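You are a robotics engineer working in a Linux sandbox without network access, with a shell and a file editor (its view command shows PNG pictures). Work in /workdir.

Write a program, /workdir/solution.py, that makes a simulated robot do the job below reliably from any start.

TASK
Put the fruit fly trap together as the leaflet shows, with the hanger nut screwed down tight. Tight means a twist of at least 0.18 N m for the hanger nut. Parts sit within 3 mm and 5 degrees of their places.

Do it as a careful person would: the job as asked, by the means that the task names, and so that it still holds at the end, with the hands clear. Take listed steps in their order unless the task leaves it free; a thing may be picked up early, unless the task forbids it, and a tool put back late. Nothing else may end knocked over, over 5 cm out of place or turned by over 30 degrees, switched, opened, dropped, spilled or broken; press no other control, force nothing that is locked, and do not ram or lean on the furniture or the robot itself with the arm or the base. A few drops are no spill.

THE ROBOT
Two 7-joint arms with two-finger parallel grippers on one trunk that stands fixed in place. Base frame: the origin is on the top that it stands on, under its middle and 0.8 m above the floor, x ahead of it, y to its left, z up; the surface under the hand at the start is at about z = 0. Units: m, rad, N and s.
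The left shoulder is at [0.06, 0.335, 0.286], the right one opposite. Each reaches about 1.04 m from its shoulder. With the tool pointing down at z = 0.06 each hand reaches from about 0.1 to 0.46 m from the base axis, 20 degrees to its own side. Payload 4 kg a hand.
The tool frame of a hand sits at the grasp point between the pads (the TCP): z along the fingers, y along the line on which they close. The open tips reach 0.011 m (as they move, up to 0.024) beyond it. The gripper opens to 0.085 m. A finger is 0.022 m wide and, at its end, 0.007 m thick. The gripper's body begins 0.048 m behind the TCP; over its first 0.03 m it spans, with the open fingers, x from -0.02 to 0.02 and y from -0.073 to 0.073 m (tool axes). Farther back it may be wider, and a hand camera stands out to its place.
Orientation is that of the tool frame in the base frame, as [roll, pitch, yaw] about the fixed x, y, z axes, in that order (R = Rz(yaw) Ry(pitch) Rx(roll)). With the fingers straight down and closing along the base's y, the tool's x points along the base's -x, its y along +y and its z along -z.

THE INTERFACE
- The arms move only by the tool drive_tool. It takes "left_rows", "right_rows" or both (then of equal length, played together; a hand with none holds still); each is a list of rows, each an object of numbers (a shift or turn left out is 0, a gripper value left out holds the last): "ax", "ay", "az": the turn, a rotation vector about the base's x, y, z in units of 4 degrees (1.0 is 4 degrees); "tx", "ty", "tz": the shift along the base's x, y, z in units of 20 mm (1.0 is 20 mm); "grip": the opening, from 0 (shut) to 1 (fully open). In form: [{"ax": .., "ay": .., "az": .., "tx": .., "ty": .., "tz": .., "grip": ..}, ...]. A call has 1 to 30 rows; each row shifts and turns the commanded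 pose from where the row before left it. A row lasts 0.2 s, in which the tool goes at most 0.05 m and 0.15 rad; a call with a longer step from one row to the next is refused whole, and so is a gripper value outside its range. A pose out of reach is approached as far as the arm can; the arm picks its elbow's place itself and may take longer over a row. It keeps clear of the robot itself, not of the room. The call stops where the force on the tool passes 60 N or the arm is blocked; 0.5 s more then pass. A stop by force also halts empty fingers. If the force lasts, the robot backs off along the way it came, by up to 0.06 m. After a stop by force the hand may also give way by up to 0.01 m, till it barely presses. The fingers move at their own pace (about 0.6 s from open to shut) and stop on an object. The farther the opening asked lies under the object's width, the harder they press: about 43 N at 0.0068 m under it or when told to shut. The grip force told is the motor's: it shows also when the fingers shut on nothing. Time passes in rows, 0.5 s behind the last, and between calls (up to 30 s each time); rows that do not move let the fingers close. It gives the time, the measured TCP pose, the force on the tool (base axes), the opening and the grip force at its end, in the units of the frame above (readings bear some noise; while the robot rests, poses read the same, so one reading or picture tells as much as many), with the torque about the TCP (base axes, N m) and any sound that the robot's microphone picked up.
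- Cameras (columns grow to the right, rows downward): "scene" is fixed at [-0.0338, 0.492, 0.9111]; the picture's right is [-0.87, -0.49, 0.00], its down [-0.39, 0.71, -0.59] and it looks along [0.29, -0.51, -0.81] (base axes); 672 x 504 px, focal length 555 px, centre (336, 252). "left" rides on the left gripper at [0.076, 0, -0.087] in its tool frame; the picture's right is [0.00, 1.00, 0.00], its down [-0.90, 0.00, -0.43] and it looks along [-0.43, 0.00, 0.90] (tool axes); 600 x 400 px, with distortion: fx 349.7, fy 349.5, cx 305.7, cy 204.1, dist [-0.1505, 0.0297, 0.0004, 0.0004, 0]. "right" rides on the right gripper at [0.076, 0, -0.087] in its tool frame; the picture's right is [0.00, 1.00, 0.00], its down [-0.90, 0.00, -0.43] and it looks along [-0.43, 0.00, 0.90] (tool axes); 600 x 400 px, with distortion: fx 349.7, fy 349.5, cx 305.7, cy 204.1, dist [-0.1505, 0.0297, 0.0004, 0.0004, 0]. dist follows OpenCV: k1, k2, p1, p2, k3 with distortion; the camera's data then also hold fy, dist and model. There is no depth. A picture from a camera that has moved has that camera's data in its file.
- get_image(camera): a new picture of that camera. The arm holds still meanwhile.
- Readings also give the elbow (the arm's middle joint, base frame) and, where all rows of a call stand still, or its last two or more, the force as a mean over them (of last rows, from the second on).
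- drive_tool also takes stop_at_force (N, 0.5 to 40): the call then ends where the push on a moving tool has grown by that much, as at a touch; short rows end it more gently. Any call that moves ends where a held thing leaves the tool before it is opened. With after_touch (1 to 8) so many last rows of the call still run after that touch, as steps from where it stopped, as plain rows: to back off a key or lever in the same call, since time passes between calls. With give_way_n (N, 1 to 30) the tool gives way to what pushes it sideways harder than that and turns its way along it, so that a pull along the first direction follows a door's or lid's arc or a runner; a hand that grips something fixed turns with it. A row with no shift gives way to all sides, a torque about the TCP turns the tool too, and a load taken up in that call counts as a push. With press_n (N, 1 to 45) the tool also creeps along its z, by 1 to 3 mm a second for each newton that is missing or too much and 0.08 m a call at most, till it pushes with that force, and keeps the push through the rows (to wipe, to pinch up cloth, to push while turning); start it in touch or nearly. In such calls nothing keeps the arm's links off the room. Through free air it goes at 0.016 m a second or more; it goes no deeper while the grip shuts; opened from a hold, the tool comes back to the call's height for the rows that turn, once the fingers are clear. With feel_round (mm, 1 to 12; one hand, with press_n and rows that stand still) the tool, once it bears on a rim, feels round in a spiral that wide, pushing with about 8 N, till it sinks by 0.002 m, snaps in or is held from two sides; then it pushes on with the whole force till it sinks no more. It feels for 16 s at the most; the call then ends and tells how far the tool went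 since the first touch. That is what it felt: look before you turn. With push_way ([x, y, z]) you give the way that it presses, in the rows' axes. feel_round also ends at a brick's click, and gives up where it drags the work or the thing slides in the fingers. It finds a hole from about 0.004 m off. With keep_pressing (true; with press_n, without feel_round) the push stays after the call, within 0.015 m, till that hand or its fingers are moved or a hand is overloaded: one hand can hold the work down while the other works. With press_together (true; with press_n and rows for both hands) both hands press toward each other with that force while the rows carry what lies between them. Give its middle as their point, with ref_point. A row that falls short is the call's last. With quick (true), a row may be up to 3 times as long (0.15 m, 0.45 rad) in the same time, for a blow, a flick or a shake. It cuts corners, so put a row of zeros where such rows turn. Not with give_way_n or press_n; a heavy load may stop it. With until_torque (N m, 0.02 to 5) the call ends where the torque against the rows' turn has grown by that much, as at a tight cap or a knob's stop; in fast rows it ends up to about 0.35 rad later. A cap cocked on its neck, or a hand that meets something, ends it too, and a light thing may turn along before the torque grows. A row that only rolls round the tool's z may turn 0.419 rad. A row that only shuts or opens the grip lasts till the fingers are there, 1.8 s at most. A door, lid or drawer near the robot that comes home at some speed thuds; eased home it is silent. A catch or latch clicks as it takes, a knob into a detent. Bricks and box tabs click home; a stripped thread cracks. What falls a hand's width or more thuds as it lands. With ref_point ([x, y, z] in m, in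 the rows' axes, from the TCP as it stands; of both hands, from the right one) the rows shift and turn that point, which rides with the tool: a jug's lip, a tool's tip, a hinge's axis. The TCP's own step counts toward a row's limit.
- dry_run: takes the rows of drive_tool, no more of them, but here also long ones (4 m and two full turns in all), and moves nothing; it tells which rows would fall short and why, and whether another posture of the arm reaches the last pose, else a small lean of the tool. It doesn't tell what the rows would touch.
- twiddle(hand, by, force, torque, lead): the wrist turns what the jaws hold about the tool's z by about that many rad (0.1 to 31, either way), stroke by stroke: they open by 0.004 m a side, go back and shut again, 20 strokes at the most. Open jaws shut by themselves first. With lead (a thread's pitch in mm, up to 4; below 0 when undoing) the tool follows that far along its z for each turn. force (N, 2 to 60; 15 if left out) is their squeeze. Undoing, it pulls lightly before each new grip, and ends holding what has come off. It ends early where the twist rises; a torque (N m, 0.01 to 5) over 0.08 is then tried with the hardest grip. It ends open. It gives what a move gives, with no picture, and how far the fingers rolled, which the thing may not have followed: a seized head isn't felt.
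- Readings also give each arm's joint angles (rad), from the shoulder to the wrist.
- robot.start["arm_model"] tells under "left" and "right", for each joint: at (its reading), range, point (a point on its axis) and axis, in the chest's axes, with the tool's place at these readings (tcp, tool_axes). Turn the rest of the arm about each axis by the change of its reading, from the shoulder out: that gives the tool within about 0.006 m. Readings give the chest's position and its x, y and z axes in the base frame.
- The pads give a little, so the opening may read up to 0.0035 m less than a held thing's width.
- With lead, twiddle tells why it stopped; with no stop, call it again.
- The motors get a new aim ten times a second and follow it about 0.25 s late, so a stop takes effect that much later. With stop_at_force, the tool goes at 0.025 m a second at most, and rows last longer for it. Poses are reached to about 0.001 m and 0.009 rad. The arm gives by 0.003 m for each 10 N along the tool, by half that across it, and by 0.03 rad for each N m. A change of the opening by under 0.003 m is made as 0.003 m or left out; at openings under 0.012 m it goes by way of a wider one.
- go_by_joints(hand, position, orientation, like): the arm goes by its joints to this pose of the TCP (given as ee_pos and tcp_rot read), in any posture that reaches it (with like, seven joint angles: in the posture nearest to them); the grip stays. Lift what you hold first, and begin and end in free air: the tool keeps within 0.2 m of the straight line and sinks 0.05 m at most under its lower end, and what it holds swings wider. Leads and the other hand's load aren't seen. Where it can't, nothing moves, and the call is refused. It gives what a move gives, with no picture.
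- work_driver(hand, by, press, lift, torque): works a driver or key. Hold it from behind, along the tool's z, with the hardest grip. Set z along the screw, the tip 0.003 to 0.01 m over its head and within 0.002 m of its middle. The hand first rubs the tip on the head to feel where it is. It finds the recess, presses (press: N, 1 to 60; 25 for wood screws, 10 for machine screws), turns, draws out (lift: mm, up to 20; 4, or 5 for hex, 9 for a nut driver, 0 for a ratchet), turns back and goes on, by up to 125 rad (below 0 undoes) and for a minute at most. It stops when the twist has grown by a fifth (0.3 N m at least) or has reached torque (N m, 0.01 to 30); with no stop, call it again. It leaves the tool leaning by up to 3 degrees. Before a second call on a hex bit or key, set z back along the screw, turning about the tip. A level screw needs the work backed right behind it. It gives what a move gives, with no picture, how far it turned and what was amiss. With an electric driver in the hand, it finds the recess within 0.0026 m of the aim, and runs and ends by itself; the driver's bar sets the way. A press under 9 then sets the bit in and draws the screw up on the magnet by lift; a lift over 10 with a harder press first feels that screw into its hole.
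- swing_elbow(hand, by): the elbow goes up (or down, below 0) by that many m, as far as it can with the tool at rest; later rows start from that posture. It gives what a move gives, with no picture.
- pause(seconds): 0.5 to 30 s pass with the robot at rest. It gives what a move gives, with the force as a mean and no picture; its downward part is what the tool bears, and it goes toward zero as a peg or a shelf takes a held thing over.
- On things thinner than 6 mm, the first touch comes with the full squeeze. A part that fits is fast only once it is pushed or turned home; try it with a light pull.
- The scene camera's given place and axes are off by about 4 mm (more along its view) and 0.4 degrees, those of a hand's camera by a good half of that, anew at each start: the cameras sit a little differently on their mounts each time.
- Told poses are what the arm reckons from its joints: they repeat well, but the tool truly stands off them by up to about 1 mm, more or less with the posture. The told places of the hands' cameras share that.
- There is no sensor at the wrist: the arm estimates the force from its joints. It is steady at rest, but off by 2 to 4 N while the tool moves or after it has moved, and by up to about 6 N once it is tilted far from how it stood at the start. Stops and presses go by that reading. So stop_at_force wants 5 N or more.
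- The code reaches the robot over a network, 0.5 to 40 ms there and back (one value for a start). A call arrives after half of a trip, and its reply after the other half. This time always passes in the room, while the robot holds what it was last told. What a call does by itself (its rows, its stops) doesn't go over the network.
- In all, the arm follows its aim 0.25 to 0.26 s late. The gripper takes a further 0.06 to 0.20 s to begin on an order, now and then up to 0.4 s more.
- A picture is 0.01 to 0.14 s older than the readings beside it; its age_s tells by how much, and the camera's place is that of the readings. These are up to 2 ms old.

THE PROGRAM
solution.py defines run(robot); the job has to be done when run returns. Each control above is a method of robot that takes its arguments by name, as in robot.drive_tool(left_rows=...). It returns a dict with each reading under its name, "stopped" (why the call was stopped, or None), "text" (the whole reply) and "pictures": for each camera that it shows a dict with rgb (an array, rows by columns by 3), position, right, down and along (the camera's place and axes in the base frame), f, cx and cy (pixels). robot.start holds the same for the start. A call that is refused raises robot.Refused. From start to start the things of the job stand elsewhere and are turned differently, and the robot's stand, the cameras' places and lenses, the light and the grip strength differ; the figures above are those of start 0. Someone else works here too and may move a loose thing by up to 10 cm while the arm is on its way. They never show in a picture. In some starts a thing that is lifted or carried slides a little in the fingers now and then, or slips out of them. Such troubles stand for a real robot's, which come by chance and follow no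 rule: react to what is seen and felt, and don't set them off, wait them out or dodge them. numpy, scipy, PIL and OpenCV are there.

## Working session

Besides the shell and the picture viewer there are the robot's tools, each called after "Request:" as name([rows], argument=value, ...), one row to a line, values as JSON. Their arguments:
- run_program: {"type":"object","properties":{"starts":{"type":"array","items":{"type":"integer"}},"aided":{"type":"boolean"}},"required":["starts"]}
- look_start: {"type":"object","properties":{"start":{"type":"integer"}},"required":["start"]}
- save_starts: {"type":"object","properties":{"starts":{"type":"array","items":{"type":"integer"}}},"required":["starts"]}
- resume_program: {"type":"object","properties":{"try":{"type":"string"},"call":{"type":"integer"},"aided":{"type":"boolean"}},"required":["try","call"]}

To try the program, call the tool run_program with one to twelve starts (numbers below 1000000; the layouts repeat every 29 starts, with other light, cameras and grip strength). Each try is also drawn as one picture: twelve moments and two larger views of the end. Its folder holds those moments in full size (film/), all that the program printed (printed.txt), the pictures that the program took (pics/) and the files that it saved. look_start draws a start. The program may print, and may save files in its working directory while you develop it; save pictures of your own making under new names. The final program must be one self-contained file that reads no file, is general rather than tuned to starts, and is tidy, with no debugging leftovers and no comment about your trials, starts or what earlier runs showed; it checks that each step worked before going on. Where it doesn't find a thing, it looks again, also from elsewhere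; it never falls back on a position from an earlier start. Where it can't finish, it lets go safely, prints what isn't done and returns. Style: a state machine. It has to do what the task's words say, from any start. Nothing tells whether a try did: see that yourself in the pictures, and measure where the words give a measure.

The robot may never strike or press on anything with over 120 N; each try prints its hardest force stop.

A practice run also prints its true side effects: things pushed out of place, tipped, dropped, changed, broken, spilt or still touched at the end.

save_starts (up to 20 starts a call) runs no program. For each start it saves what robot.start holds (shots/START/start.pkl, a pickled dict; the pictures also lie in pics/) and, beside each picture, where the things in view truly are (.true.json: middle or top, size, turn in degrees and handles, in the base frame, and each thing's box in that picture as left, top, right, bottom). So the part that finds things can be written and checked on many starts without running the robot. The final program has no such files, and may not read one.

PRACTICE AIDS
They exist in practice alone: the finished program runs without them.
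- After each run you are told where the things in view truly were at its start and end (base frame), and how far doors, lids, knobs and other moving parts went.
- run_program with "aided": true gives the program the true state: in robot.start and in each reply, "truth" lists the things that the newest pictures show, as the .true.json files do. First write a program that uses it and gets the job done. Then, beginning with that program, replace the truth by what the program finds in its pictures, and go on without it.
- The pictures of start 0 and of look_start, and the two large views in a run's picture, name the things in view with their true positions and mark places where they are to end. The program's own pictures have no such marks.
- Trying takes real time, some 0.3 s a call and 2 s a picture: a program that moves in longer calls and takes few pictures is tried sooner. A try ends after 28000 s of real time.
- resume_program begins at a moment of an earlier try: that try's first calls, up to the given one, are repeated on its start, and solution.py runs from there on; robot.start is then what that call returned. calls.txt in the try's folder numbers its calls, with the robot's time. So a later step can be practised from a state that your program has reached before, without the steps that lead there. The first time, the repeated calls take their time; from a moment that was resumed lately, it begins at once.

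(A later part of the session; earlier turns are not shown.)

```bash
cd /workdir && cat src/g_plan.py dev.py build.sh ed.py vt.py
```

```text
# ---------------------------------------------------------------- choosing poses

HEADINGS = np.arange(0, 360, 15)
SPINS = Rotation.from_euler("z", HEADINGS[:, None], degrees=True).as_matrix()
HOVER = 0.10
# Places in the picture (in focal lengths) where the trap shows past the fingers and their load,
# and the pairs of them that lie far enough apart to tell its distance.
CLEAR_PIXELS = np.array([(-0.45, 0.0), (-0.3, -0.22), (0.0, -0.3), (0.3, -0.22), (0.45, 0.0)])
PIXEL_PAIRS = np.array([(0, 4), (0, 3), (1, 4), (1, 3), (0, 2), (2, 4)])

# An arm and a pose of its hand; where a part is concerned, the grip and the part's pose in the hand.
Choice = namedtuple("Choice", "cost arm hand grip held", defaults=(None,) * 4)
NO_WAY = Choice(np.inf)


def cheapest(choices):
    return min(choices, key=lambda choice: choice.cost, default=NO_WAY)


def grip_frames(grip, spins):
    """The hand's poses in the part's frame, for these turns about the part's axis."""
    axes = np.array([hand_axes(spin, grip.lean) for spin in spins])
    point = grip.height * UP + grip.aside * axes[..., 1]
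    return Pose(point - (fingertip(grip.width) - grip.depth) * axes[..., 2], axes)


class Planner:
    """Weighs arms, grips and headings by reach and clearance, and shuns those that have failed."""

    def __init__(self, arms, bench):
        self.arms, self.bench, self.failures = arms, bench, []

    def best(self, arm, hands, grip=None, without=(), rises=(0.0,), extra=0.0):
        """The cheapest of these poses; staying with the same arm, on its side and turned as it is counts for it."""
        cost = self.bench.cost(arm, hands, (grip.width, grip.opening) if grip else (OPEN,), without, rises) + extra
        cost += 0.3 * arm.parked + 2 * np.maximum(-arm.side * hands.p[:, 1] - 0.1, 0)
        cost += 0.15 * np.linalg.norm(turn_between(arm.aim.R, hands.R), axis=1)
        for failed in self.failures:
            if failed.arm is arm:
                cost += 3 * hands.near(failed.hand, 0.04, 0.5)
        return Choice(cost.min(), arm, hands.pick(cost.argmin()), grip)

    def route(self, arm, goal, load):
        """Stations (pose, posture) to a place over the goal, with the swings between them clear of everything."""
        chain, over = arm.chain, arm.high(goal)
        end = chain.solve(stacked([over]), chain.solve(stacked([goal]))[0])[0][0]
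        halfway = chain.forward((arm.joints + end)[None] / 2)[0].pick(0)
        straight = (arm.aim.p + over.p) / 2
        places = (halfway.p, straight, (straight + np.r_[self.bench.board, straight[2]]) / 2)
        vias = [Pose(place + rise * UP, halfway.R) for place in places for rise in (0, 0.05, 0.1)]
        postures, strains = chain.solve(stacked(vias), np.tile((arm.joints + end) / 2, (len(vias), 1)))
        balls = np.vstack([hand_balls(arm.opening), np.c_[load, np.zeros(len(load))]])

        def merit(stations):
            joints = np.array([arm.joints] + [posture for _, posture in stations])
            centres = chain.forward(np.linspace(joints[:-1], joints[1:], 12).reshape(-1, 7))[0].place(balls[:, :3])
            over_rod = (centres[..., 2] - balls[:, 3]).min() - BOARD_TOP - BASE.shape.height
            room = min(self.bench.room(centres, balls[:, 3]).min(), over_rod, 0.025)
            return room - 0.003 * len(stations) - 0.002 * np.abs(np.diff(joints, axis=0)).max(1).sum()

        detours = [[(via, posture)] for via, posture, strain in zip(vias, postures, strains) if strain < np.inf]
        return max((stations + [(over, end)] for stations in [[]] + detours), key=merit)

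    def vantage(self, arm, target, height, lean, headings=HEADINGS):
        """A pose at this height from which the camera has the target before it."""
        axes = np.array([hand_axes(heading, lean) for heading in headings])
        return self.best(arm, arm.facing(target, height, axes, (0.0, -0.1)))

    def beside(self, arm, hand):
        """A pose a little to the side of this one, for a second look at what lies below."""
        ways = SPINS[::3] @ hand.R[:, 1]
        hands = Pose(hand.p + 0.06 * ways + 0.02 * UP, np.array([hand.R] * len(ways)))
        return self.best(arm, hands, extra=-np.abs(ways @ hand.R[:, 1]))

    def viewing(self, arm, axes):
        """For each of these turns of the hand, the cost and the places of the best two looks at the trap."""
        hands = [arm.facing(self.bench.trap().at(0.06), arm.TRAVEL_HEIGHT, axes, pixel) for pixel in CLEAR_PIXELS]
        costs = np.array([self.bench.cost(arm, poses, (OPEN,)) for poses in hands])[PIXEL_PAIRS].mean(1) / 2
        costs += 0.1 * np.arange(len(PIXEL_PAIRS))[:, None]
        return costs.min(0), stacked(hands).p[PIXEL_PAIRS[costs.argmin(0)], np.arange(len(axes))[:, None]]

    def at_rod(self, arm, part, grip, held):
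        """The hand's pose with the part on its seat."""
        hands = Pose(self.bench.trap().at(part.seat + part.short), SPINS) @ held.inverse()
        rises = (0.0, BASE.shape.height - part.seat)
        return self.best(arm, hands, grip, (BASE.name, part.name), rises, self.viewing(arm, hands.R)[0])._replace(held=held)

    def grasp(self, arm, part, pose, grip):
        """The best way to put this grip on the part, with the jaws closing about level."""
        by_eye = part.shape.eye and grip in part.grips
        spins = (0, 180) if by_eye else HEADINGS + math.degrees(math.atan2(pose.R[2, 1], pose.R[2, 0])) * (pose.tilt() > 2)
        hands = pose @ grip_frames(grip, spins)
        slant = np.abs(hands.R[:, 2, 1])
        without = (part.name, BASE.name) if self.bench.on_rod(pose) and grip in part.grips else (part.name,)
        choice = self.best(arm, hands, grip, without, (0.0, HOVER), np.where(slant < 0.3, 4 * slant, np.inf))
        return choice._replace(held=choice.hand.inverse() @ pose)

    def pickup(self, part, pose, like=None):
        """The best grasp: one that leads straight onto the rod, else one to set the part down anew.

        With `like`, only the arm and the grip of that choice are weighed.
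        """
        ends = [pose] + [pose @ Pose(part.shape.height * UP, euler("x", 180))] * part.two_ended
        best = NO_WAY
        arms, options = ([like.arm], [like.grip]) if like else (self.arms, part.grips + part.handling)
        for grip in options:
            detour = 0 if grip in part.grips else 4 if -40 < grip.lean < 70 else 8
            for arm, end in ((arm, end) for arm in arms for end in ends if detour < best.cost):
                choice = self.grasp(arm, part, end, grip)
                if choice.cost < best.cost:
                    onward = detour or self.at_rod(arm, part, grip, choice.held).cost
                    best = cheapest([best, choice._replace(cost=choice.cost + (onward if onward < np.inf else 4))])
        return best

    def free_spots(self, part):
        """Some places on the board with room for the part, well apart from each other."""
        spots = self.bench.board + shift_grid(0.3, 0.025, np.eye(2))
        spots = spots[(np.abs(spots - self.bench.board) < BOARD_HALF - part.shape.radius - 0.02).all(1)]
        centres = np.c_[spots, np.full(len(spots), BOARD_TOP)][:, None]
        room = self.bench.room(centres, part.shape.radius, (part.name,))
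        chosen = []
        for index in np.argsort(0.1 * np.abs(spots[:, 1]) - np.minimum(room, 0.07)):
            if room[index] > 0.015 and all(np.linalg.norm(spots[index] - other) > 0.07 for other in chosen):
                chosen.append(spots[index])
        return chosen[:5]

    def set_down(self, arm, part, grip, held):
        """Where and how to set the part down so that it is handier afterwards."""
        level = euler("z", heading_of(held.R.T))
        options = []
        for tilt in {0} | {90, -90} if 90 in part.tilts else {0}:
            for spot in self.free_spots(part):
                rests = stacked([resting(part.shape, axes, spot, BOARD_TOP) for axes in SPINS @ euler("y", tilt) @ level.T])
                for quarter in np.arange(len(SPINS)).reshape(4 if tilt else 1, -1):
                    options.append(self.best(arm, rests.pick(quarter) @ held.inverse(), grip, (part.name,), (0.0, HOVER),
                                             3 * bool(tilt) + np.linalg.norm(spot - arm.pose.p[:2])))
        options = sorted((choice for choice in options if choice.cost < np.inf), key=lambda choice: choice.cost)
        return cheapest(choice._replace(cost=choice.cost + self.pickup(part, choice.hand @ held).cost) for choice in options[:6])




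# ================================================================ DEV ONLY
import pickle as _pk, time as _tm, builtins as _bi, traceback as _tb, sys as _sys
_LOG = open("log.txt", "w")
_TN = {"base": "trap base", "sleeve": "trap sleeve"}
_D = dict(n=0, pic=0, t=0.0, truth={}, job=None, last=None, limit=1100, real=2400, t0=_tm.time())
def log(*a): _bi.print(f"[{_D['n']:3d} {_D['t']:5.0f}]", *a, file=_LOG, flush=True)
def print(*a): _bi.print(*a); log("PRINT", *a)
def mm(v): return np.round(np.asarray(v, float) * 1e3, 1).tolist()
class _Proxy:
    def __init__(s, r): s._r = r; s.start = r.start; s.Refused = r.Refused
    def __getattr__(s, name):
        def call(**k):
            try: r = getattr(s._r, name)(**k)
            except s._r.Refused as e: _D['n'] += 1; log("REFUSED", name, str(e)[:150]); raise
            if r.get('t', 0) > _D['limit'] or _tm.time() - _D['t0'] > _D['real']: raise RuntimeError('dev time limit')
            _D['n'] += 1; _D['t'] = r.get('t', _D['t']); _D['last'] = r
            for t in r.get('truth') or []: _D['truth'][t['name']] = dict(t, at=_D['t'])
            h = k.get('hand') or k.get('camera') or ('left' if 'left_rows' in k else 'right')
            o = {a: b for a, b in k.items() if a in ('stop_at_force', 'press_n', 'until_torque')}
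            rows = k.get(h + '_rows') or [{}]
            if name != 'get_image' and (r['stopped'] or o or 'grip' in rows[0] or 'sound' in r['text'] or name == 'go_by_joints'):
                R = Rotation.from_euler('xyz', r[h + '_tcp_rot']).as_matrix()
                snd = [l for l in r['text'].split('\n') if 'sound' in l]
                log('  ', name[:5], h[0], o or '', 'grip' * ('grip' in rows[0]), mm(r[h + '_ee_pos']), 'h%.0f' % heading_of(R), 'F', r[h + '_contact_force'], 'Tz', r[h + '_torque'][2], 'op', r[h + '_opening'], (r['stopped'] or '')[:110], *snd)
            return r
        return call
_look = Arm.look
def _dlook(self):
    v = _look(self); j = _D['job']; _D['pic'] += 1; v.id = _D['pic']
    import zlib
    pic = dict(v.picture); pic['rgb'] = cv2.imencode('.png', pic['rgb'])[1].tobytes()
    _pk.dump(dict(picture=pic, camera=tuple(v.camera), hand=tuple(v.hand), opening=v.opening, arm=self.name, state=_D.get('state'), part=j.todo[0].name, call=_D['n'],
                  held=j.hold and tuple(j.hold.held), board=j.bench.board, things={k: tuple(p) for k, (s, p) in j.bench.things.items()}, done=[p.name for p in ORDER if p not in j.todo],
                  truth=_D['last'].get('truth')), open('v%03d.pkl' % v.id, 'wb'))
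    return v
Arm.look = _dlook
def _err(name, pose, shape):
    t = _D['truth'].get(_TN.get(name, name))
    if not t or pose is None or t['at'] < _D['t'] - 60: return ''
    return 'ERR %s tilt %.0f/%s' % (mm(pose.at(shape.height / 2) - t['centre']), pose.tilt(), t.get('tilt'))
_search = search
def search(views, part, *a):
    r = _search(views, part, *a)
    if r.pose is not None and r.support > 0.2: log('  search', [v.id for v in views], part.name, 'sup %.2f' % r.support, mm(r.pose.at(part.shape.height / 2)), 't%.0f' % r.pose.tilt(), _err(part.name, r.pose, part.shape))
    return r
_fit = fit
def fit(views, shape, pose, *a, **k):
    r = _fit(views, shape, pose, *a, **k); who = _sys._getframe(1); name = who.f_code.co_name
    if name == '<genexpr>': name = who.f_back.f_code.co_name
    if name not in ('measure', 'examine'):
        p = next((p for p in (BASE,) + ORDER if p.shape is shape), BASE)
        log('  fit', name, [v.id for v in views], p.name, 'sup %.2f' % r.support, mm(r.pose.p), 'd', mm(r.pose.p - pose.p), 't%.1f' % r.pose.tilt(), _err(p.name, r.pose, p.shape), '' if r.mount is None else 'mount %s %s' % (mm(r.mount.p), mm(Rotation.from_matrix(r.mount.R).as_rotvec())))
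    return r
def _wrap(name):
    f = getattr(Job, name)
    def g(self):
        _D['state'] = name; c = self.choice
        log('STATE', name, self.todo[0].name if self.todo else '', c.arm.name, c.grip.lean if c.grip else '', 'cost %.1f' % c.cost, 'cpu %.0f real %.0f' % (_tm.process_time(), _tm.time() - _D['t0']), 'board', mm(self.bench.board) if name == 'approach' else '')
        return f(self)
    setattr(Job, name, g)
for _s in State:
    if _s is not State.DONE: _wrap(_s.name.lower())
def run(robot):
    job = _D['job'] = Job(_Proxy(robot))
    log('clock', _tm.strftime('%H:%M:%S'))
    for t in robot.start.get('truth') or []: _D['truth'][t['name']] = dict(t, at=0.0)
    try:
        _setup(job)
        job.run()
    except Exception: log(_tb.format_exc()); raise
def _setup(job): pass
cat src/*.py > trap.py
cat trap.py dev.py $1 > solution.py
def sub(f,a,b):
    f='/workdir/'+f; s=open(f).read(); assert s.count(a)==1,(f,s.count(a),a); open(f,'w').write(s.replace(a,b))
def between(f,a,b,new):
    f='/workdir/'+f; s=open(f).read(); i=s.index(a); j=s.index(b,i) if b else len(s); open(f,'w').write(s[:i]+new+s[j:])
import pickle,cv2,numpy as np,json,glob
from trap import *
CAM=Pose(np.array([0.076,0,-0.087]),np.column_stack([[0,1,0],[-0.9026,0,-0.4305],[-0.4305,0,0.9026]]))
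def mkview(p,opening=0.085,err=np.zeros(6)):
    cam=Pose(np.array(p['position']),np.column_stack([p[k] for k in ('right','down','along')]))
    return View(p,cam@Pose(err[:3],turn(err[3:])),cam@CAM.inverse(),opening)
def pv(f,opening=0.085,err=np.zeros(6)):
    r=pickle.load(open(f,'rb')); p=list(r['pictures'].values())[0]; v=mkview(p,opening,err); v.truth={t['name']:t for t in r.get('truth',[])}; v.cam=list(r['pictures'])[0]; return v
def overlay(v,shape,pose,size=440,gamma=0.7,box=None):
    pts,n,t=v.edges_of(shape,pose); px=v.project(pose.place(pts))
    allp=v.project(pose.place(np.vstack([shape.ring_points,[[0,0,shape.height]]]))) if box is None else box
    lo,hi=allp.min(0),allp.max(0); c=(lo+hi)/2; h=(hi-lo).max()/2+8; s=size/2/h
    M=np.array([[s,0,size/2-s*c[0]],[0,s,size/2-s*c[1]]])
    im=cv2.warpAffine((255*(v.picture['rgb'][:,:,::-1]/255.)**gamma).astype(np.uint8),M,(size,size),flags=cv2.INTER_CUBIC)
    for p,nn,tt in zip(px,n,t):
        q=M@np.r_[p,1]; cv2.circle(im,(int(q[0]*8),int(q[1]*8)),8,(0,255,255) if tt.any() else (255,255,0),-1,cv2.LINE_AA,3)
    return im
def sheet(ims,cols,out='v/a.png'):
    ims=list(ims); ims+= [0*ims[0]]*(-len(ims)%cols)
    cv2.imwrite(out,np.vstack([np.hstack(ims[i:i+cols]) for i in range(0,len(ims),cols)]))
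def label(im,s): cv2.putText(im,s,(3,13),0,0.42,(0,0,0),3); cv2.putText(im,s,(3,13),0,0.42,(255,255,255),1); return im
PT={'trap base':BASE,'strainer disc':STRAINER,'lure holder':HOLDER,'lure ring':RING,'trap sleeve':SLEEVE,'entry plate':PLATE,'rain shield':SHIELD,'hanger nut':NUT}
SH={k:p.shape for k,p in PT.items()}
def lv(f):
    d=pickle.load(open(f,'rb')); p=dict(d['picture']); p['rgb']=cv2.imdecode(np.frombuffer(p['rgb'],np.uint8),1)
    v=View(p,Pose(*d['camera']),Pose(*d['hand']),d['opening']); v.d=d; v.truth={t['name']:t for t in d['truth'] or []}; v.id=f; return v
def raw(v,scale=1,gamma=0.8):
    im=(255*(v.picture['rgb'][:,:,::-1]/255.)**gamma).astype(np.uint8); return cv2.resize(im,None,fx=scale,fy=scale,interpolation=cv2.INTER_AREA) if scale!=1 else im
```

```bash
cd /workdir && ls runs | tail -12; grep -n "STATE\|PRINT" runs/025_start0/log.txt | cut -c1-170 | head -90
```

```text
022_start2
023_start14
024_start14
024_start3
025_start0
025_start14
025_start18
025_start2
025_start27
025_start3
025_start7
025_start8
2:[  0     0] STATE survey strainer disc left  cost 0.0 cpu 0 real 0 board 
30:[ 47    91] STATE approach strainer disc right  cost 0.5 cpu 24 real 151 board [289.5, 5.2]
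36:[ 53   120] STATE grasp strainer disc right 37 cost 0.9 cpu 30 real 182 board 
41:[ 59   135] STATE align strainer disc right 37 cost 0.9 cpu 30 real 194 board 
48:[ 66   156] STATE thread strainer disc right 37 cost 0.6 cpu 31 real 221 board 
56:[ 75   173] STATE inspect strainer disc right 37 cost 0.6 cpu 32 real 240 board 
64:[ 80   179] PRINT strainer disc: in place
65:[ 80   179] STATE approach lure holder right 37 cost 0.6 cpu 34 real 251 board [289.5, 5.2]
71:[ 86   189] STATE grasp lure holder right 37 cost 1.2 cpu 36 real 262 board 
76:[ 92   200] STATE align lure holder right 37 cost 1.2 cpu 36 real 271 board 
82:[ 98   209] STATE thread lure holder right 37 cost 0.3 cpu 37 real 284 board 
90:[107   226] STATE inspect lure holder right 37 cost 0.3 cpu 38 real 306 board 
98:[112   233] PRINT lure holder, inspect: it sits 4.1 mm and 4 degrees off its seat
99:[112   233] STATE recover lure holder right 37 cost 0.3 cpu 40 real 315 board 
101:[114   236] STATE approach lure holder right 37 cost 0.3 cpu 40 real 317 board [289.5, 5.2]
107:[120   243] STATE grasp lure holder right 37 cost 0.9 cpu 42 real 326 board 
112:[126   254] STATE align lure holder right 37 cost 0.9 cpu 42 real 337 board 
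117:[131   260] STATE thread lure holder right 37 cost 0.6 cpu 43 real 347 board 
125:[140   276] STATE inspect lure holder right 37 cost 0.6 cpu 44 real 368 board 
126:[141   278] PRINT lure holder, inspect: the camera has no room to look at the trap
127:[141   278] STATE recover lure holder right 37 cost 0.6 cpu 44 real 370 board 
129:[143   280] STATE approach lure holder right 37 cost 0.6 cpu 44 real 372 board [289.5, 5.2]
130:[143   280] STATE locate lure holder right 37 cost 0.6 cpu 44 real 372 board 
144:[175   347] PRINT lure holder, locate: the lure holder is not to be seen
145:[175   347] STATE recover lure holder left  cost 0.6 cpu 46 real 425 board 
146:[176   348] STATE inspect lure holder left  cost 0.6 cpu 46 real 426 board 
154:[181   353] PRINT lure holder: in place
155:[181   353] STATE approach lure ring left  cost 0.6 cpu 48 real 432 board [289.5, 5.2]
161:[190   370] STATE grasp lure ring right 55 cost 2.2 cpu 49 real 446 board 
166:[196   380] STATE align lure ring right 55 cost 2.2 cpu 49 real 454 board 
172:[202   394] STATE thread lure ring right 55 cost 1.7 cpu 51 real 472 board 
180:[211   410] STATE inspect lure ring right 55 cost 1.7 cpu 51 real 492 board 
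188:[216   417] PRINT lure ring: in place
189:[216   417] STATE approach sleeve right 55 cost 1.7 cpu 52 real 500 board [289.5, 5.2]
196:[223   427] STATE grasp sleeve right 22 cost 0.2 cpu 57 real 514 board 
200:[227   438] PRINT sleeve, grasp: it is not between the fingers
201:[227   438] STATE recover sleeve right 22 cost 0.2 cpu 57 real 524 board 
203:[230   441] STATE approach sleeve right 22 cost 0.2 cpu 57 real 527 board [289.5, 5.2]
216:[243   459] STATE grasp sleeve right 22 cost 0.2 cpu 66 real 555 board 
221:[249   471] STATE align sleeve right 22 cost 0.2 cpu 66 real 568 board 
227:[255   477] STATE thread sleeve right 22 cost 0.2 cpu 68 real 580 board 
235:[264   494] STATE inspect sleeve right 22 cost 0.2 cpu 68 real 611 board 
243:[269   499] PRINT sleeve: in place
244:[269   499] STATE approach entry plate right 22 cost 0.2 cpu 71 real 624 board [289.5, 5.2]
248:[275   509] STATE grasp entry plate right 37 cost 0.5 cpu 72 real 636 board 
253:[281   520] STATE align entry plate right 37 cost 0.5 cpu 72 real 651 board 
259:[287   526] STATE thread entry plate right 37 cost 0.2 cpu 74 real 664 board 
267:[296   542] STATE inspect entry plate right 37 cost 0.2 cpu 74 real 693 board 
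275:[301   547] PRINT entry plate: in place
276:[301   547] STATE approach rain shield right 37 cost 0.2 cpu 76 real 703 board [289.5, 5.2]
281:[307   557] STATE grasp rain shield right 37 cost 0.5 cpu 81 real 719 board 
286:[313   571] STATE align rain shield right 37 cost 0.5 cpu 81 real 733 board 
291:[318   577] STATE thread rain shield right 37 cost 0.2 cpu 83 real 745 board 
299:[327   591] STATE inspect rain shield right 37 cost 0.2 cpu 83 real 768 board 
307:[332   596] PRINT rain shield: in place
308:[332   596] STATE approach hanger nut right 37 cost 0.2 cpu 85 real 779 board [289.5, 5.2]
313:[339   612] STATE grasp hanger nut right 145 cost 8.9 cpu 90 real 799 board 
318:[345   626] STATE set_down hanger nut right 145 cost 8.9 cpu 90 real 814 board 
328:[356   650] STATE approach hanger nut right 145 cost 8.3 cpu 92 real 857 board [289.5, 5.2]
333:[364   661] STATE grasp hanger nut right 64 cost 4.3 cpu 95 real 871 board 
338:[371   674] STATE set_down hanger nut right 64 cost 4.3 cpu 95 real 889 board 
348:[382   695] STATE approach hanger nut right 64 cost 1.1 cpu 97 real 925 board [289.5, 5.2]
352:[389   704] STATE grasp hanger nut right 0 cost 0.2 cpu 102 real 940 board 
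357:[395   719] STATE align hanger nut right 0 cost 0.2 cpu 102 real 955 board 
362:[400   724] STATE thread hanger nut right 0 cost 0.0 cpu 104 real 967 board 
368:[408   735] STATE tighten hanger nut right 0 cost 0.0 cpu 104 real 994 board 
371:[411   744] PRINT hanger nut, tighten: the right arm fell short of its goal
372:[411   744] STATE recover hanger nut right 0 cost 0.0 cpu 104 real 1009 board 
374:[414   746] STATE inspect hanger nut right 0 cost 0.0 cpu 104 real 1011 board 
382:[419   751] PRINT hanger nut, inspect: it sits 8.4 mm and 2 degrees off its seat
383:[419   751] STATE recover hanger nut right 0 cost 0.0 cpu 107 real 1020 board 
385:[421   755] STATE approach hanger nut right 0 cost 0.0 cpu 107 real 1023 board [289.5, 5.2]
388:[427   761] STATE grasp hanger nut right 0 cost 0.1 cpu 107 real 1031 board 
393:[432   769] STATE tighten hanger nut right 0 cost 0.1 cpu 107 real 1041 board 
396:[435   782] PRINT hanger nut, tighten: the right arm fell short of its goal
397:[435   782] STATE recover hanger nut right 0 cost 0.1 cpu 107 real 1077 board 
399:[438   785] STATE inspect hanger nut right 0 cost 0.1 cpu 107 real 1079 board 
407:[443   789] PRINT hanger nut, inspect: it sits 7.2 mm and 1 degrees off its seat
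408:[443   789] STATE recover hanger nut right 0 cost 0.1 cpu 110 real 1087 board 
410:[445   793] STATE approach hanger nut right 0 cost 0.1 cpu 110 real 1090 board [289.5, 5.2]
415:[454   810] STATE grasp hanger nut left 0 cost 0.1 cpu 110 real 1106 board 
420:[459   818] STATE tighten hanger nut left 0 cost 0.1 cpu 111 real 1115 board 
423:[462   830] PRINT hanger nut, tighten: the left arm fell short of its goal
424:[462   830] STATE recover hanger nut left 0 cost 0.1 cpu 111 real 1144 board 
426:[465   832] STATE inspect hanger nut left 0 cost 0.1 cpu 111 real 1146 board 
431:[470   837] PRINT hanger nut, inspect: the trap is not to be seen
432:[470   837] STATE recover hanger nut left 0 cost 0.1 cpu 113 real 1154 board 
434:[472   841] STATE approach hanger nut left 0 cost 0.1 cpu 113 real 1158 board [289.5, 5.2]
435:[472   841] STATE locate hanger nut left 0 cost 0.1 cpu 113 real 1158 board 
443:[482   855] STATE approach hanger nut left  cost 0.5 cpu 118 real 1177 board [289.5, 5.2]
```

```bash
cd /workdir && sed -n 1,130p runs/025_start0/log.txt | cut -c1-200
```

```text
[  0     0] clock 02:18:40
[  0     0] STATE survey strainer disc left  cost 0.0 cpu 0 real 0 board 
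[  1     9]    go_by r   [179.7, -549.9, 360.2] h0 F [1.1, 0.2, 1.2] Tz 0.01 op 0.0853 
[  3    12]    go_by l   [293.0, 135.9, 264.8] h-120 F [0.8, -1.0, 1.9] Tz -0.07 op 0.0853 
[  5    14]   search [1] base sup 0.53 [281.5, 5.2, 93.4] t0 ERR [-3.5, 0.2, -0.6] tilt 0/0
[  6    25]    go_by l   [291.0, 24.3, 264.7] h60 F [0.4, 0.4, 0.5] Tz 0.16 op 0.0853 
[ 10    33]    go_by l   [292.7, -12.4, 265.2] h-60 F [0.3, 2.1, -1.4] Tz 0.24 op 0.0853 
[ 14    42]    go_by l   [438.4, -4.3, 265.0] h-120 F [0.3, -1.1, 2.4] Tz -0.06 op 0.0853 
[ 18    46]   fit calibrate [2, 3, 4, 5] base sup 0.64 [285.6, 5.0, 14.9] d [4.1, -0.2, 0.0] t0.0 ERR [0.6, 0.0, -0.6] tilt 0/0 mount [-1.6, 3.4, -4.5] [-0.8, -3.9, 0.3]
[ 19    47]    go_by l   [284.7, 200.7, 265.0] h-120 F [0.0, -0.5, 1.9] Tz -0.05 op 0.0853 
[ 22    51]    go_by l   [235.1, 397.4, 265.5] h-75 F [1.3, -1.1, 1.8] Tz 0.01 op 0.0853 
[ 25    55]    go_by l   [215.9, 477.4, 354.5] h-40 F [0.8, -0.9, 0.9] Tz -0.03 op 0.0853 
[ 26    57]    go_by l   [179.9, 550.4, 359.9] h0 F [-0.6, -0.2, 0.6] Tz 0.06 op 0.0853 
[ 28    64]    go_by r   [295.6, 24.2, 264.6] h60 F [0.6, 0.4, -0.4] Tz 0.04 op 0.0853 
[ 32    73]    go_by r   [297.4, -13.0, 264.9] h-60 F [0.2, 1.0, 1.9] Tz -0.02 op 0.0853 
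[ 36    79]    go_by r   [216.4, -134.0, 265.0] h0 F [-0.2, -2.4, -0.9] Tz 0.38 op 0.0853 
[ 40    83]   fit calibrate [8, 9, 10, 11] base sup 0.70 [284.6, 5.3, 14.9] d [-1.0, 0.2, 0.0] t0.0 ERR [-0.4, 0.3, -0.6] tilt 0/0 mount [-3.7, -1.1, 1.9] [-5.0, 1.8, 2.1]
[ 41    85]    go_by r   [241.3, 5.5, 265.7] h1 F [0.7, -0.9, 0.8] Tz 0.16 op 0.0853 
[ 42    87]    go_by r   [187.8, -134.2, 265.4] h0 F [0.4, -0.6, -0.4] Tz 0.07 op 0.0853 
[ 45    90]    go_by r   [220.5, -269.6, 265.1] h-60 F [-1.0, -0.5, -1.8] Tz 0.19 op 0.0853 
[ 47    91]   search [12, 13] entry plate sup 0.86 [238.5, -123.6, 31.9] t0 ERR [-0.5, 0.4, 0.9] tilt 0/0
[ 47    91]   search [6, 7] rain shield sup 0.51 [296.1, 268.3, 32.7] t0 ERR [1.1, 0.3, -0.3] tilt 0/0
[ 47    91]   search [12, 13] lure holder sup 0.73 [329.3, -337.9, 25.2] t0 ERR [-0.7, 0.1, 0.2] tilt 0/0
[ 47    91]   search [12, 13] lure ring sup 0.61 [151.0, -289.7, 4.7] t94 ERR [-4.0, 1.3, -10.3] tilt 94/90
[ 47    91]   search [12, 13] strainer disc sup 0.46 [284.4, -244.4, 27.1] t0 ERR [-0.6, 0.6, 0.1] tilt 0/0
[ 47    91]   search [6, 7] sleeve sup 0.52 [286.1, 133.4, 49.1] t0 ERR [1.1, 0.4, 0.1] tilt 0/0
[ 47    91]   search [12, 13] sleeve sup 0.44 [284.9, 131.9, 49.0] t0 ERR [-0.1, -1.1, 0.0] tilt 0/0
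[ 47    91]   search [6, 7] hanger nut sup 0.65 [310.0, 364.4, 28.6] t90 ERR [1.0, 0.4, -0.4] tilt 90/90
[ 47    91]   search [12, 13] hanger nut sup 0.51 [375.1, 106.0, 28.8] t90 ERR [66.1, -258.0, -0.2] tilt 90/90
[ 47    91] STATE approach strainer disc right  cost 0.5 cpu 24 real 151 board [289.5, 5.2]
[ 48   117]    go_by r   [284.1, -235.2, 264.3] h-89 F [-2.3, -1.4, -1.3] Tz 0.49 op 0.0853 
[ 50   119]    drive r  grip [283.9, -235.7, 148.2] h-89 F [-0.5, -1.7, -1.2] Tz 0.31 op 0.0853 
[ 53   120]   search [14, 15] lure holder sup 0.75 [330.3, -338.1, 25.1] t0 ERR [0.3, -0.1, 0.1] tilt 0/0
[ 53   120]   search [14, 15] lure ring sup 0.66 [154.7, -290.3, 14.8] t90 ERR [-0.3, 0.7, -0.2] tilt 90/90
[ 53   120]   search [14, 15] strainer disc sup 0.48 [285.0, -244.4, 27.2] t0 ERR [0.0, 0.6, 0.2] tilt 0/0
[ 53   120] STATE grasp strainer disc right 37 cost 0.9 cpu 30 real 182 board 
[ 54   127]    drive r  grip [344.5, -235.7, 167.5] h-90 F [-1.6, -0.4, -1.9] Tz 0.4 op 0.0405 
[ 56   133]    drive r {'stop_at_force': 6}  [285.1, -235.6, 47.6] h-90 F [-0.9, -1.7, -0.9] Tz 0.42 op 0.0405 
[ 57   133]   fit grasp [16] strainer disc sup 0.59 [285.5, -244.7, 15.9] d [0.4, -0.4, 0.7] t0.1 ERR [0.5, 0.3, 0.9] tilt 0/0 
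[ 58   134]    drive r  grip [285.1, -235.5, 47.7] h-90 F [-0.7, -1.7, -0.7] Tz 0.41 op 0.0201 
[ 59   135] STATE align strainer disc right 37 cost 0.9 cpu 30 real 194 board 
[ 61   145]    go_by r   [227.0, -207.4, 274.9] h23 F [1.0, -0.9, 0.0] Tz 0.09 op 0.0201 
[ 62   152]    go_by r   [233.9, -143.9, 265.0] h135 F [2.2, -0.1, 1.4] Tz 0.12 op 0.0201 
[ 66   156]   fit measure_held [18] strainer disc sup 0.24 [426.4, 61.4, 236.1] d [0.3, 0.6, 3.5] t0.5 ERR [1.4, -0.7, 2.1] tilt 1/0 
[ 66   156]   fit measure_held [18] strainer disc sup 0.54 [425.1, 62.9, 234.1] d [0.3, -0.5, 1.0] t0.7 ERR [-0.0, 1.0, 0.1] tilt 1/0 
[ 66   156]   fit find_trap [17, 18] base sup 0.72 [284.5, 5.4, 15.8] d [-0.1, 0.2, 0.8] t0.0 ERR [-0.5, 0.4, 0.3] tilt 0/0 
[ 66   156]   fit find_trap [17, 18] base sup 0.72 [284.5, 5.4, 15.8] d [-0.1, 0.2, 0.8] t0.0 ERR [-0.5, 0.4, 0.3] tilt 0/0 
[ 66   156] STATE thread strainer disc right 37 cost 0.6 cpu 31 real 221 board 
[ 67   159]    go_by r   [291.5, -2.7, 264.9] h135 F [3.4, -0.1, 0.8] Tz 0.31 op 0.0201 
[ 69   160]   fit measure_held [19] strainer disc sup 0.67 [283.8, 5.0, 179.5] d [-0.2, -0.2, -0.2] t0.1 ERR [-0.2, -0.0, 0.5] tilt 0/1 
[ 69   160]   fit measure_held [19] strainer disc sup 0.67 [283.8, 5.0, 179.5] d [-0.2, -0.2, -0.2] t0.1 ERR [-0.2, -0.0, 0.5] tilt 0/1 
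[ 71   164]    drive r {'stop_at_force': 6}  [291.7, -2.8, 183.1] h135 F [2.1, 0.9, 3.1] Tz 0.19 op 0.0201 
[ 73   170]    drive r {'stop_at_force': 6}  [291.9, -2.7, 73.4] h135 F [2.4, 1.1, 1.9] Tz 0.31 op 0.0201 
[ 74   172]    drive r {'stop_at_force': 6}  [291.6, -2.9, 66.1] h135 F [1.4, 1.8, 2.2] Tz 0.24 op 0.0201 
[ 75   173]    drive r  grip [291.6, -2.9, 66.0] h135 F [1.4, 1.8, 2.3] Tz 0.23 op 0.0394 
[ 75   173] STATE inspect strainer disc right 37 cost 0.6 cpu 32 real 240 board 
[ 80   179]   fit find_trap [20, 21] base sup 0.73 [284.3, 5.3, 15.8] d [-0.2, -0.2, 0.8] t0.0 ERR [-0.7, 0.3, 0.3] tilt 0/0 
[ 80   179]   fit find_trap [20, 21] base sup 0.73 [284.3, 5.3, 15.8] d [-0.2, -0.2, 0.8] t0.0 ERR [-0.7, 0.3, 0.3] tilt 0/0 
[ 80   179]   fit find_trap [20, 21] base sup 0.60 [284.3, 5.4, 15.7] d [-0.2, -0.1, 0.7] t0.0 ERR [-0.7, 0.4, 0.2] tilt 0/0 
[ 80   179]   fit find_trap [20, 21] base sup 0.60 [284.3, 5.4, 15.7] d [-0.2, -0.1, 0.7] t0.0 ERR [-0.7, 0.4, 0.2] tilt 0/0 
[ 80   179]   fit inspect [20, 21] strainer disc sup 0.53 [284.3, 5.4, 31.8] d [-0.0, 0.1, 0.8] t0.4 ERR [-0.8, 0.4, 0.8] tilt 0/0 
[ 80   179]   fit inspect [20, 21] strainer disc sup 0.53 [284.3, 5.4, 31.9] d [-0.0, 0.1, -5.1] t0.3 ERR [-0.8, 0.4, 0.9] tilt 0/0 
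[ 80   179]   fit inspect [20, 21] strainer disc sup 0.39 [284.3, 5.5, 42.4] d [-0.0, 0.3, -0.6] t1.5 ERR [-0.6, 0.8, 11.4] tilt 2/0 
[ 80   179] PRINT strainer disc: in place
[ 80   179] STATE approach lure holder right 37 cost 0.6 cpu 34 real 251 board [289.5, 5.2]
[ 81   185]    go_by r   [330.1, -346.5, 265.2] h90 F [3.0, 0.9, 1.0] Tz 0.28 op 0.0394 
[ 83   188]    drive r  grip [329.8, -345.9, 141.8] h90 F [2.7, -0.8, 2.1] Tz 0.25 op 0.0847 
[ 86   189]   search [22, 23] entry plate sup 0.75 [238.2, -121.7, 31.2] t0 ERR [-0.8, 2.3, 0.2] tilt 0/0
[ 86   189]   search [22, 23] lure ring sup 0.62 [153.2, -288.7, 14.7] t90 ERR [-1.8, 2.3, -0.3] tilt 90/90
[ 86   189]   search [22, 23] lure holder sup 0.64 [328.9, -336.2, 25.2] t0 ERR [-1.1, 1.8, 0.2] tilt 0/0
[ 86   189] STATE grasp lure holder right 37 cost 1.2 cpu 36 real 262 board 
[ 87   192]    drive r  grip [390.2, -346.6, 162.0] h90 F [2.0, -0.1, 1.3] Tz 0.18 op 0.0598 
[ 89   198]    drive r {'stop_at_force': 6}  [328.6, -344.3, 41.6] h90 F [3.2, -0.8, 2.8] Tz 0.23 op 0.0598 
[ 90   198]   fit grasp [24] lure holder sup 0.75 [329.2, -336.3, 16.4] d [0.3, -0.1, 1.2] t0.1 ERR [-0.8, 1.7, 1.4] tilt 0/0 
[ 91   199]    drive r  grip [328.6, -344.4, 41.7] h90 F [3.2, -0.8, 3.0] Tz 0.23 op 0.0422 
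[ 92   200] STATE align lure holder right 37 cost 1.2 cpu 36 real 271 board 
[ 94   206]    go_by r   [233.1, -144.0, 265.3] h135 F [2.5, 0.2, 0.7] Tz 0.17 op 0.0422 
[ 98   209]   fit measure_held [26] lure holder sup 0.74 [426.8, 59.7, 239.2] d [1.0, -0.2, 0.7] t1.2 ERR [-0.3, 0.9, -0.8] tilt 1/0 
[ 98   209]   fit measure_held [26] lure holder sup 0.74 [426.8, 59.8, 239.2] d [-0.3, -0.1, 1.0] t0.9 ERR [-0.3, 0.9, -0.8] tilt 1/0 
[ 98   209]   fit find_trap [25, 26] base sup 0.60 [284.5, 5.3, 16.2] d [0.1, 0.0, 1.2] t0.0 ERR [-0.5, 0.3, 0.7] tilt 0/0 
[ 98   209]   fit find_trap [25, 26] base sup 0.60 [284.5, 5.3, 16.2] d [0.1, 0.0, 1.2] t0.0 ERR [-0.5, 0.3, 0.7] tilt 0/0 
[ 98   209] STATE thread lure holder right 37 cost 0.3 cpu 37 real 284 board 
[ 99   213]    go_by r   [289.1, -0.4, 265.1] h135 F [2.7, 1.4, 1.3] Tz 0.29 op 0.0422 
[101   214]   fit measure_held [27] lure holder sup 0.63 [283.8, 5.0, 180.6] d [-0.2, -0.1, 0.9] t0.7 ERR [-0.1, -0.1, 0.6] tilt 1/1 
[101   214]   fit measure_held [27] lure holder sup 0.63 [283.8, 5.0, 180.6] d [-0.2, -0.1, 0.9] t0.7 ERR [-0.1, -0.1, 0.6] tilt 1/1 
[103   218]    drive r {'stop_at_force': 6}  [289.4, -0.3, 176.5] h135 F [1.3, 1.6, 1.5] Tz 0.21 op 0.0422 
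[105   223]    drive r {'stop_at_force': 6}  [288.8, -0.1, 88.0] h135 F [0.8, 0.4, 2.4] Tz 0.07 op 0.0422 
[106   225]    drive r {'stop_at_force': 6}  [289.3, -0.0, 81.2] h135 F [0.9, 0.2, 3.7] Tz 0.15 op 0.0422 stopped in row 7 (right hand): the force on the tool changed by as much as was asked; the comm
[107   226]    drive r  grip [289.2, -0.0, 81.1] h135 F [0.9, 0.5, 2.7] Tz 0.15 op 0.0595 
[107   226] STATE inspect lure holder right 37 cost 0.3 cpu 38 real 306 board 
[112   233]   fit find_trap [28, 29] base sup 0.48 [284.5, 5.2, 16.0] d [0.0, -0.1, 1.0] t0.0 ERR [-0.5, 0.2, 0.5] tilt 0/0 
[112   233]   fit find_trap [28, 29] base sup 0.48 [284.5, 5.2, 16.0] d [0.0, -0.1, 1.0] t0.0 ERR [-0.5, 0.2, 0.5] tilt 0/0 
[112   233]   fit find_trap [28, 29] base sup 0.58 [284.5, 5.2, 16.0] d [0.0, -0.0, 1.0] t0.0 ERR [-0.5, 0.2, 0.5] tilt 0/0 
[112   233]   fit find_trap [28, 29] base sup 0.58 [284.5, 5.2, 16.0] d [0.0, -0.0, 1.0] t0.0 ERR [-0.5, 0.2, 0.5] tilt 0/0 
[112   233]   fit inspect [28, 29] lure holder sup 0.50 [284.7, 5.6, 55.4] d [0.2, 0.4, 0.4] t0.3 ERR [-0.2, -0.4, 0.4] tilt 0/0 
[112   233]   fit inspect [28, 29] lure holder sup 0.50 [284.1, 5.6, 59.1] d [-0.5, 0.3, -1.9] t4.4 ERR [-0.2, -0.2, 4.0] tilt 4/0 
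[112   233]   fit inspect [28, 29] lure holder sup 0.45 [283.1, 3.9, 62.8] d [-1.4, -1.4, -4.2] t4.3 ERR [-1.3, -1.6, 7.8] tilt 4/0 
[112   233] PRINT lure holder, inspect: it sits 4.1 mm and 4 degrees off its seat
[112   233] STATE recover lure holder right 37 cost 0.3 cpu 40 real 315 board 
[114   236]    drive r  grip [233.4, -145.0, 265.2] h135 F [2.1, 0.9, 1.9] Tz 0.21 op 0.0595 
[114   236] STATE approach lure holder right 37 cost 0.3 cpu 40 real 317 board [289.5, 5.2]
[115   240]    go_by r   [293.7, 5.2, 264.6] h169 F [0.7, -0.7, 0.7] Tz 0.04 op 0.0595 
[117   242]    drive r  grip [294.0, 4.7, 184.8] h169 F [0.6, 0.6, 1.4] Tz 0.17 op 0.0853 
[120   243]   search [30, 31] entry plate sup 0.75 [238.2, -124.2, 31.3] t0 ERR [-0.8, -0.2, 0.3] tilt 0/0
[120   243]   search [30, 31] rain shield sup 0.42 [295.7, 267.6, 32.9] t0 ERR [0.7, -0.4, -0.1] tilt 0/0
[120   243]   search [30, 31] sleeve sup 0.49 [285.1, 132.5, 49.5] t0 ERR [0.1, -0.5, 0.5] tilt 0/0
[120   243] STATE grasp lure holder right 37 cost 0.9 cpu 42 real 326 board 
[121   246]    drive r  grip [260.5, 54.2, 203.2] h169 F [0.5, -0.2, 0.8] Tz 0.05 op 0.0605 
[123   252]    drive r {'stop_at_force': 6}  [294.0, 4.6, 84.6] h169 F [1.2, 0.1, 1.6] Tz 0.18 op 0.0605 
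[124   252]   fit grasp [32] lure holder sup 0.36 [283.4, 5.1, 58.4] d [-0.7, -0.4, -0.6] t4.4 ERR [-0.9, -0.6, 3.4] tilt 4/0 
[125   253]    drive r  grip [293.8, 4.3, 85.4] h169 F [1.1, 0.1, 1.5] Tz 0.16 op 0.0422 
[126   254] STATE align lure holder right 37 cost 0.9 cpu 42 real 337 board 
[131   260]   fit measure_held [34] lure holder sup 0.83 [319.5, -145.4, 235.7] d [1.3, 0.8, -2.5] t3.7 ERR [-0.1, 0.6, 1.7] tilt 4/4 
[131   260]   fit measure_held [34] lure holder sup 0.83 [319.5, -145.4, 235.7] d [1.1, -0.1, -2.6] t3.6 ERR [-0.1, 0.7, 1.7] tilt 4/4 
[131   260]   fit find_trap [33, 34] base sup 0.60 [285.1, 5.6, 16.1] d [0.6, 0.4, 1.1] t0.0 ERR [0.1, 0.6, 0.6] tilt 0/0 
[131   260]   fit find_trap [33, 34] base sup 0.60 [285.1, 5.6, 16.1] d [0.6, 0.4, 1.1] t0.0 ERR [0.1, 0.6, 0.6] tilt 0/0 
[131   260] STATE thread lure holder right 37 cost 0.6 cpu 43 real 347 board 
[132   262]    go_by r   [293.5, 3.2, 264.7] h169 F [1.6, 0.6, 0.6] Tz 0.17 op 0.0422 
[134   264]   fit measure_held [35] lure holder sup 0.70 [284.8, 5.8, 179.4] d [-0.2, -0.2, -0.6] t0.6 ERR [-0.1, 0.8, 1.4] tilt 1/1 
[134   264]   fit measure_held [35] lure holder sup 0.70 [284.8, 5.8, 179.4] d [-0.2, -0.2, -0.6] t0.6 ERR [-0.1, 0.8, 1.4] tilt 1/1 
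[136   268]    drive r {'stop_at_force': 6}  [293.5, 3.0, 181.8] h169 F [0.1, 0.3, 1.4] Tz 0.2 op 0.0422 
[138   273]    drive r {'stop_at_force': 6}  [293.7, 3.2, 91.3] h169 F [1.2, -0.3, 3.3] Tz 0.16 op 0.0422 
[139   275]    drive r {'stop_at_force': 6}  [293.6, 3.4, 85.3] h169 F [1.2, 0.6, 4.1] Tz 0.17 op 0.0422 stopped in row 6 (right hand): the force on the tool changed by as much as was asked; the comma
[140   276]    drive r  grip [293.6, 3.4, 85.2] h169 F [1.3, 0.7, 2.9] Tz 0.19 op 0.0609 
[140   276] STATE inspect lure holder right 37 cost 0.6 cpu 44 real 368 board 
[141   278] PRINT lure holder, inspect: the camera has no room to look at the trap
[141   278] STATE recover lure holder right 37 cost 0.6 cpu 44 real 370 board 
[143   280]    drive r  grip [293.9, 3.6, 265.1] h169 F [0.9, 0.2, -0.1] Tz 0.12 op 0.0609 
[143   280] STATE approach lure holder right 37 cost 0.6 cpu 44 real 372 board [289.5, 5.2]
[143   280] STATE locate lure holder right 37 cost 0.6 cpu 44 real 372 board 
```

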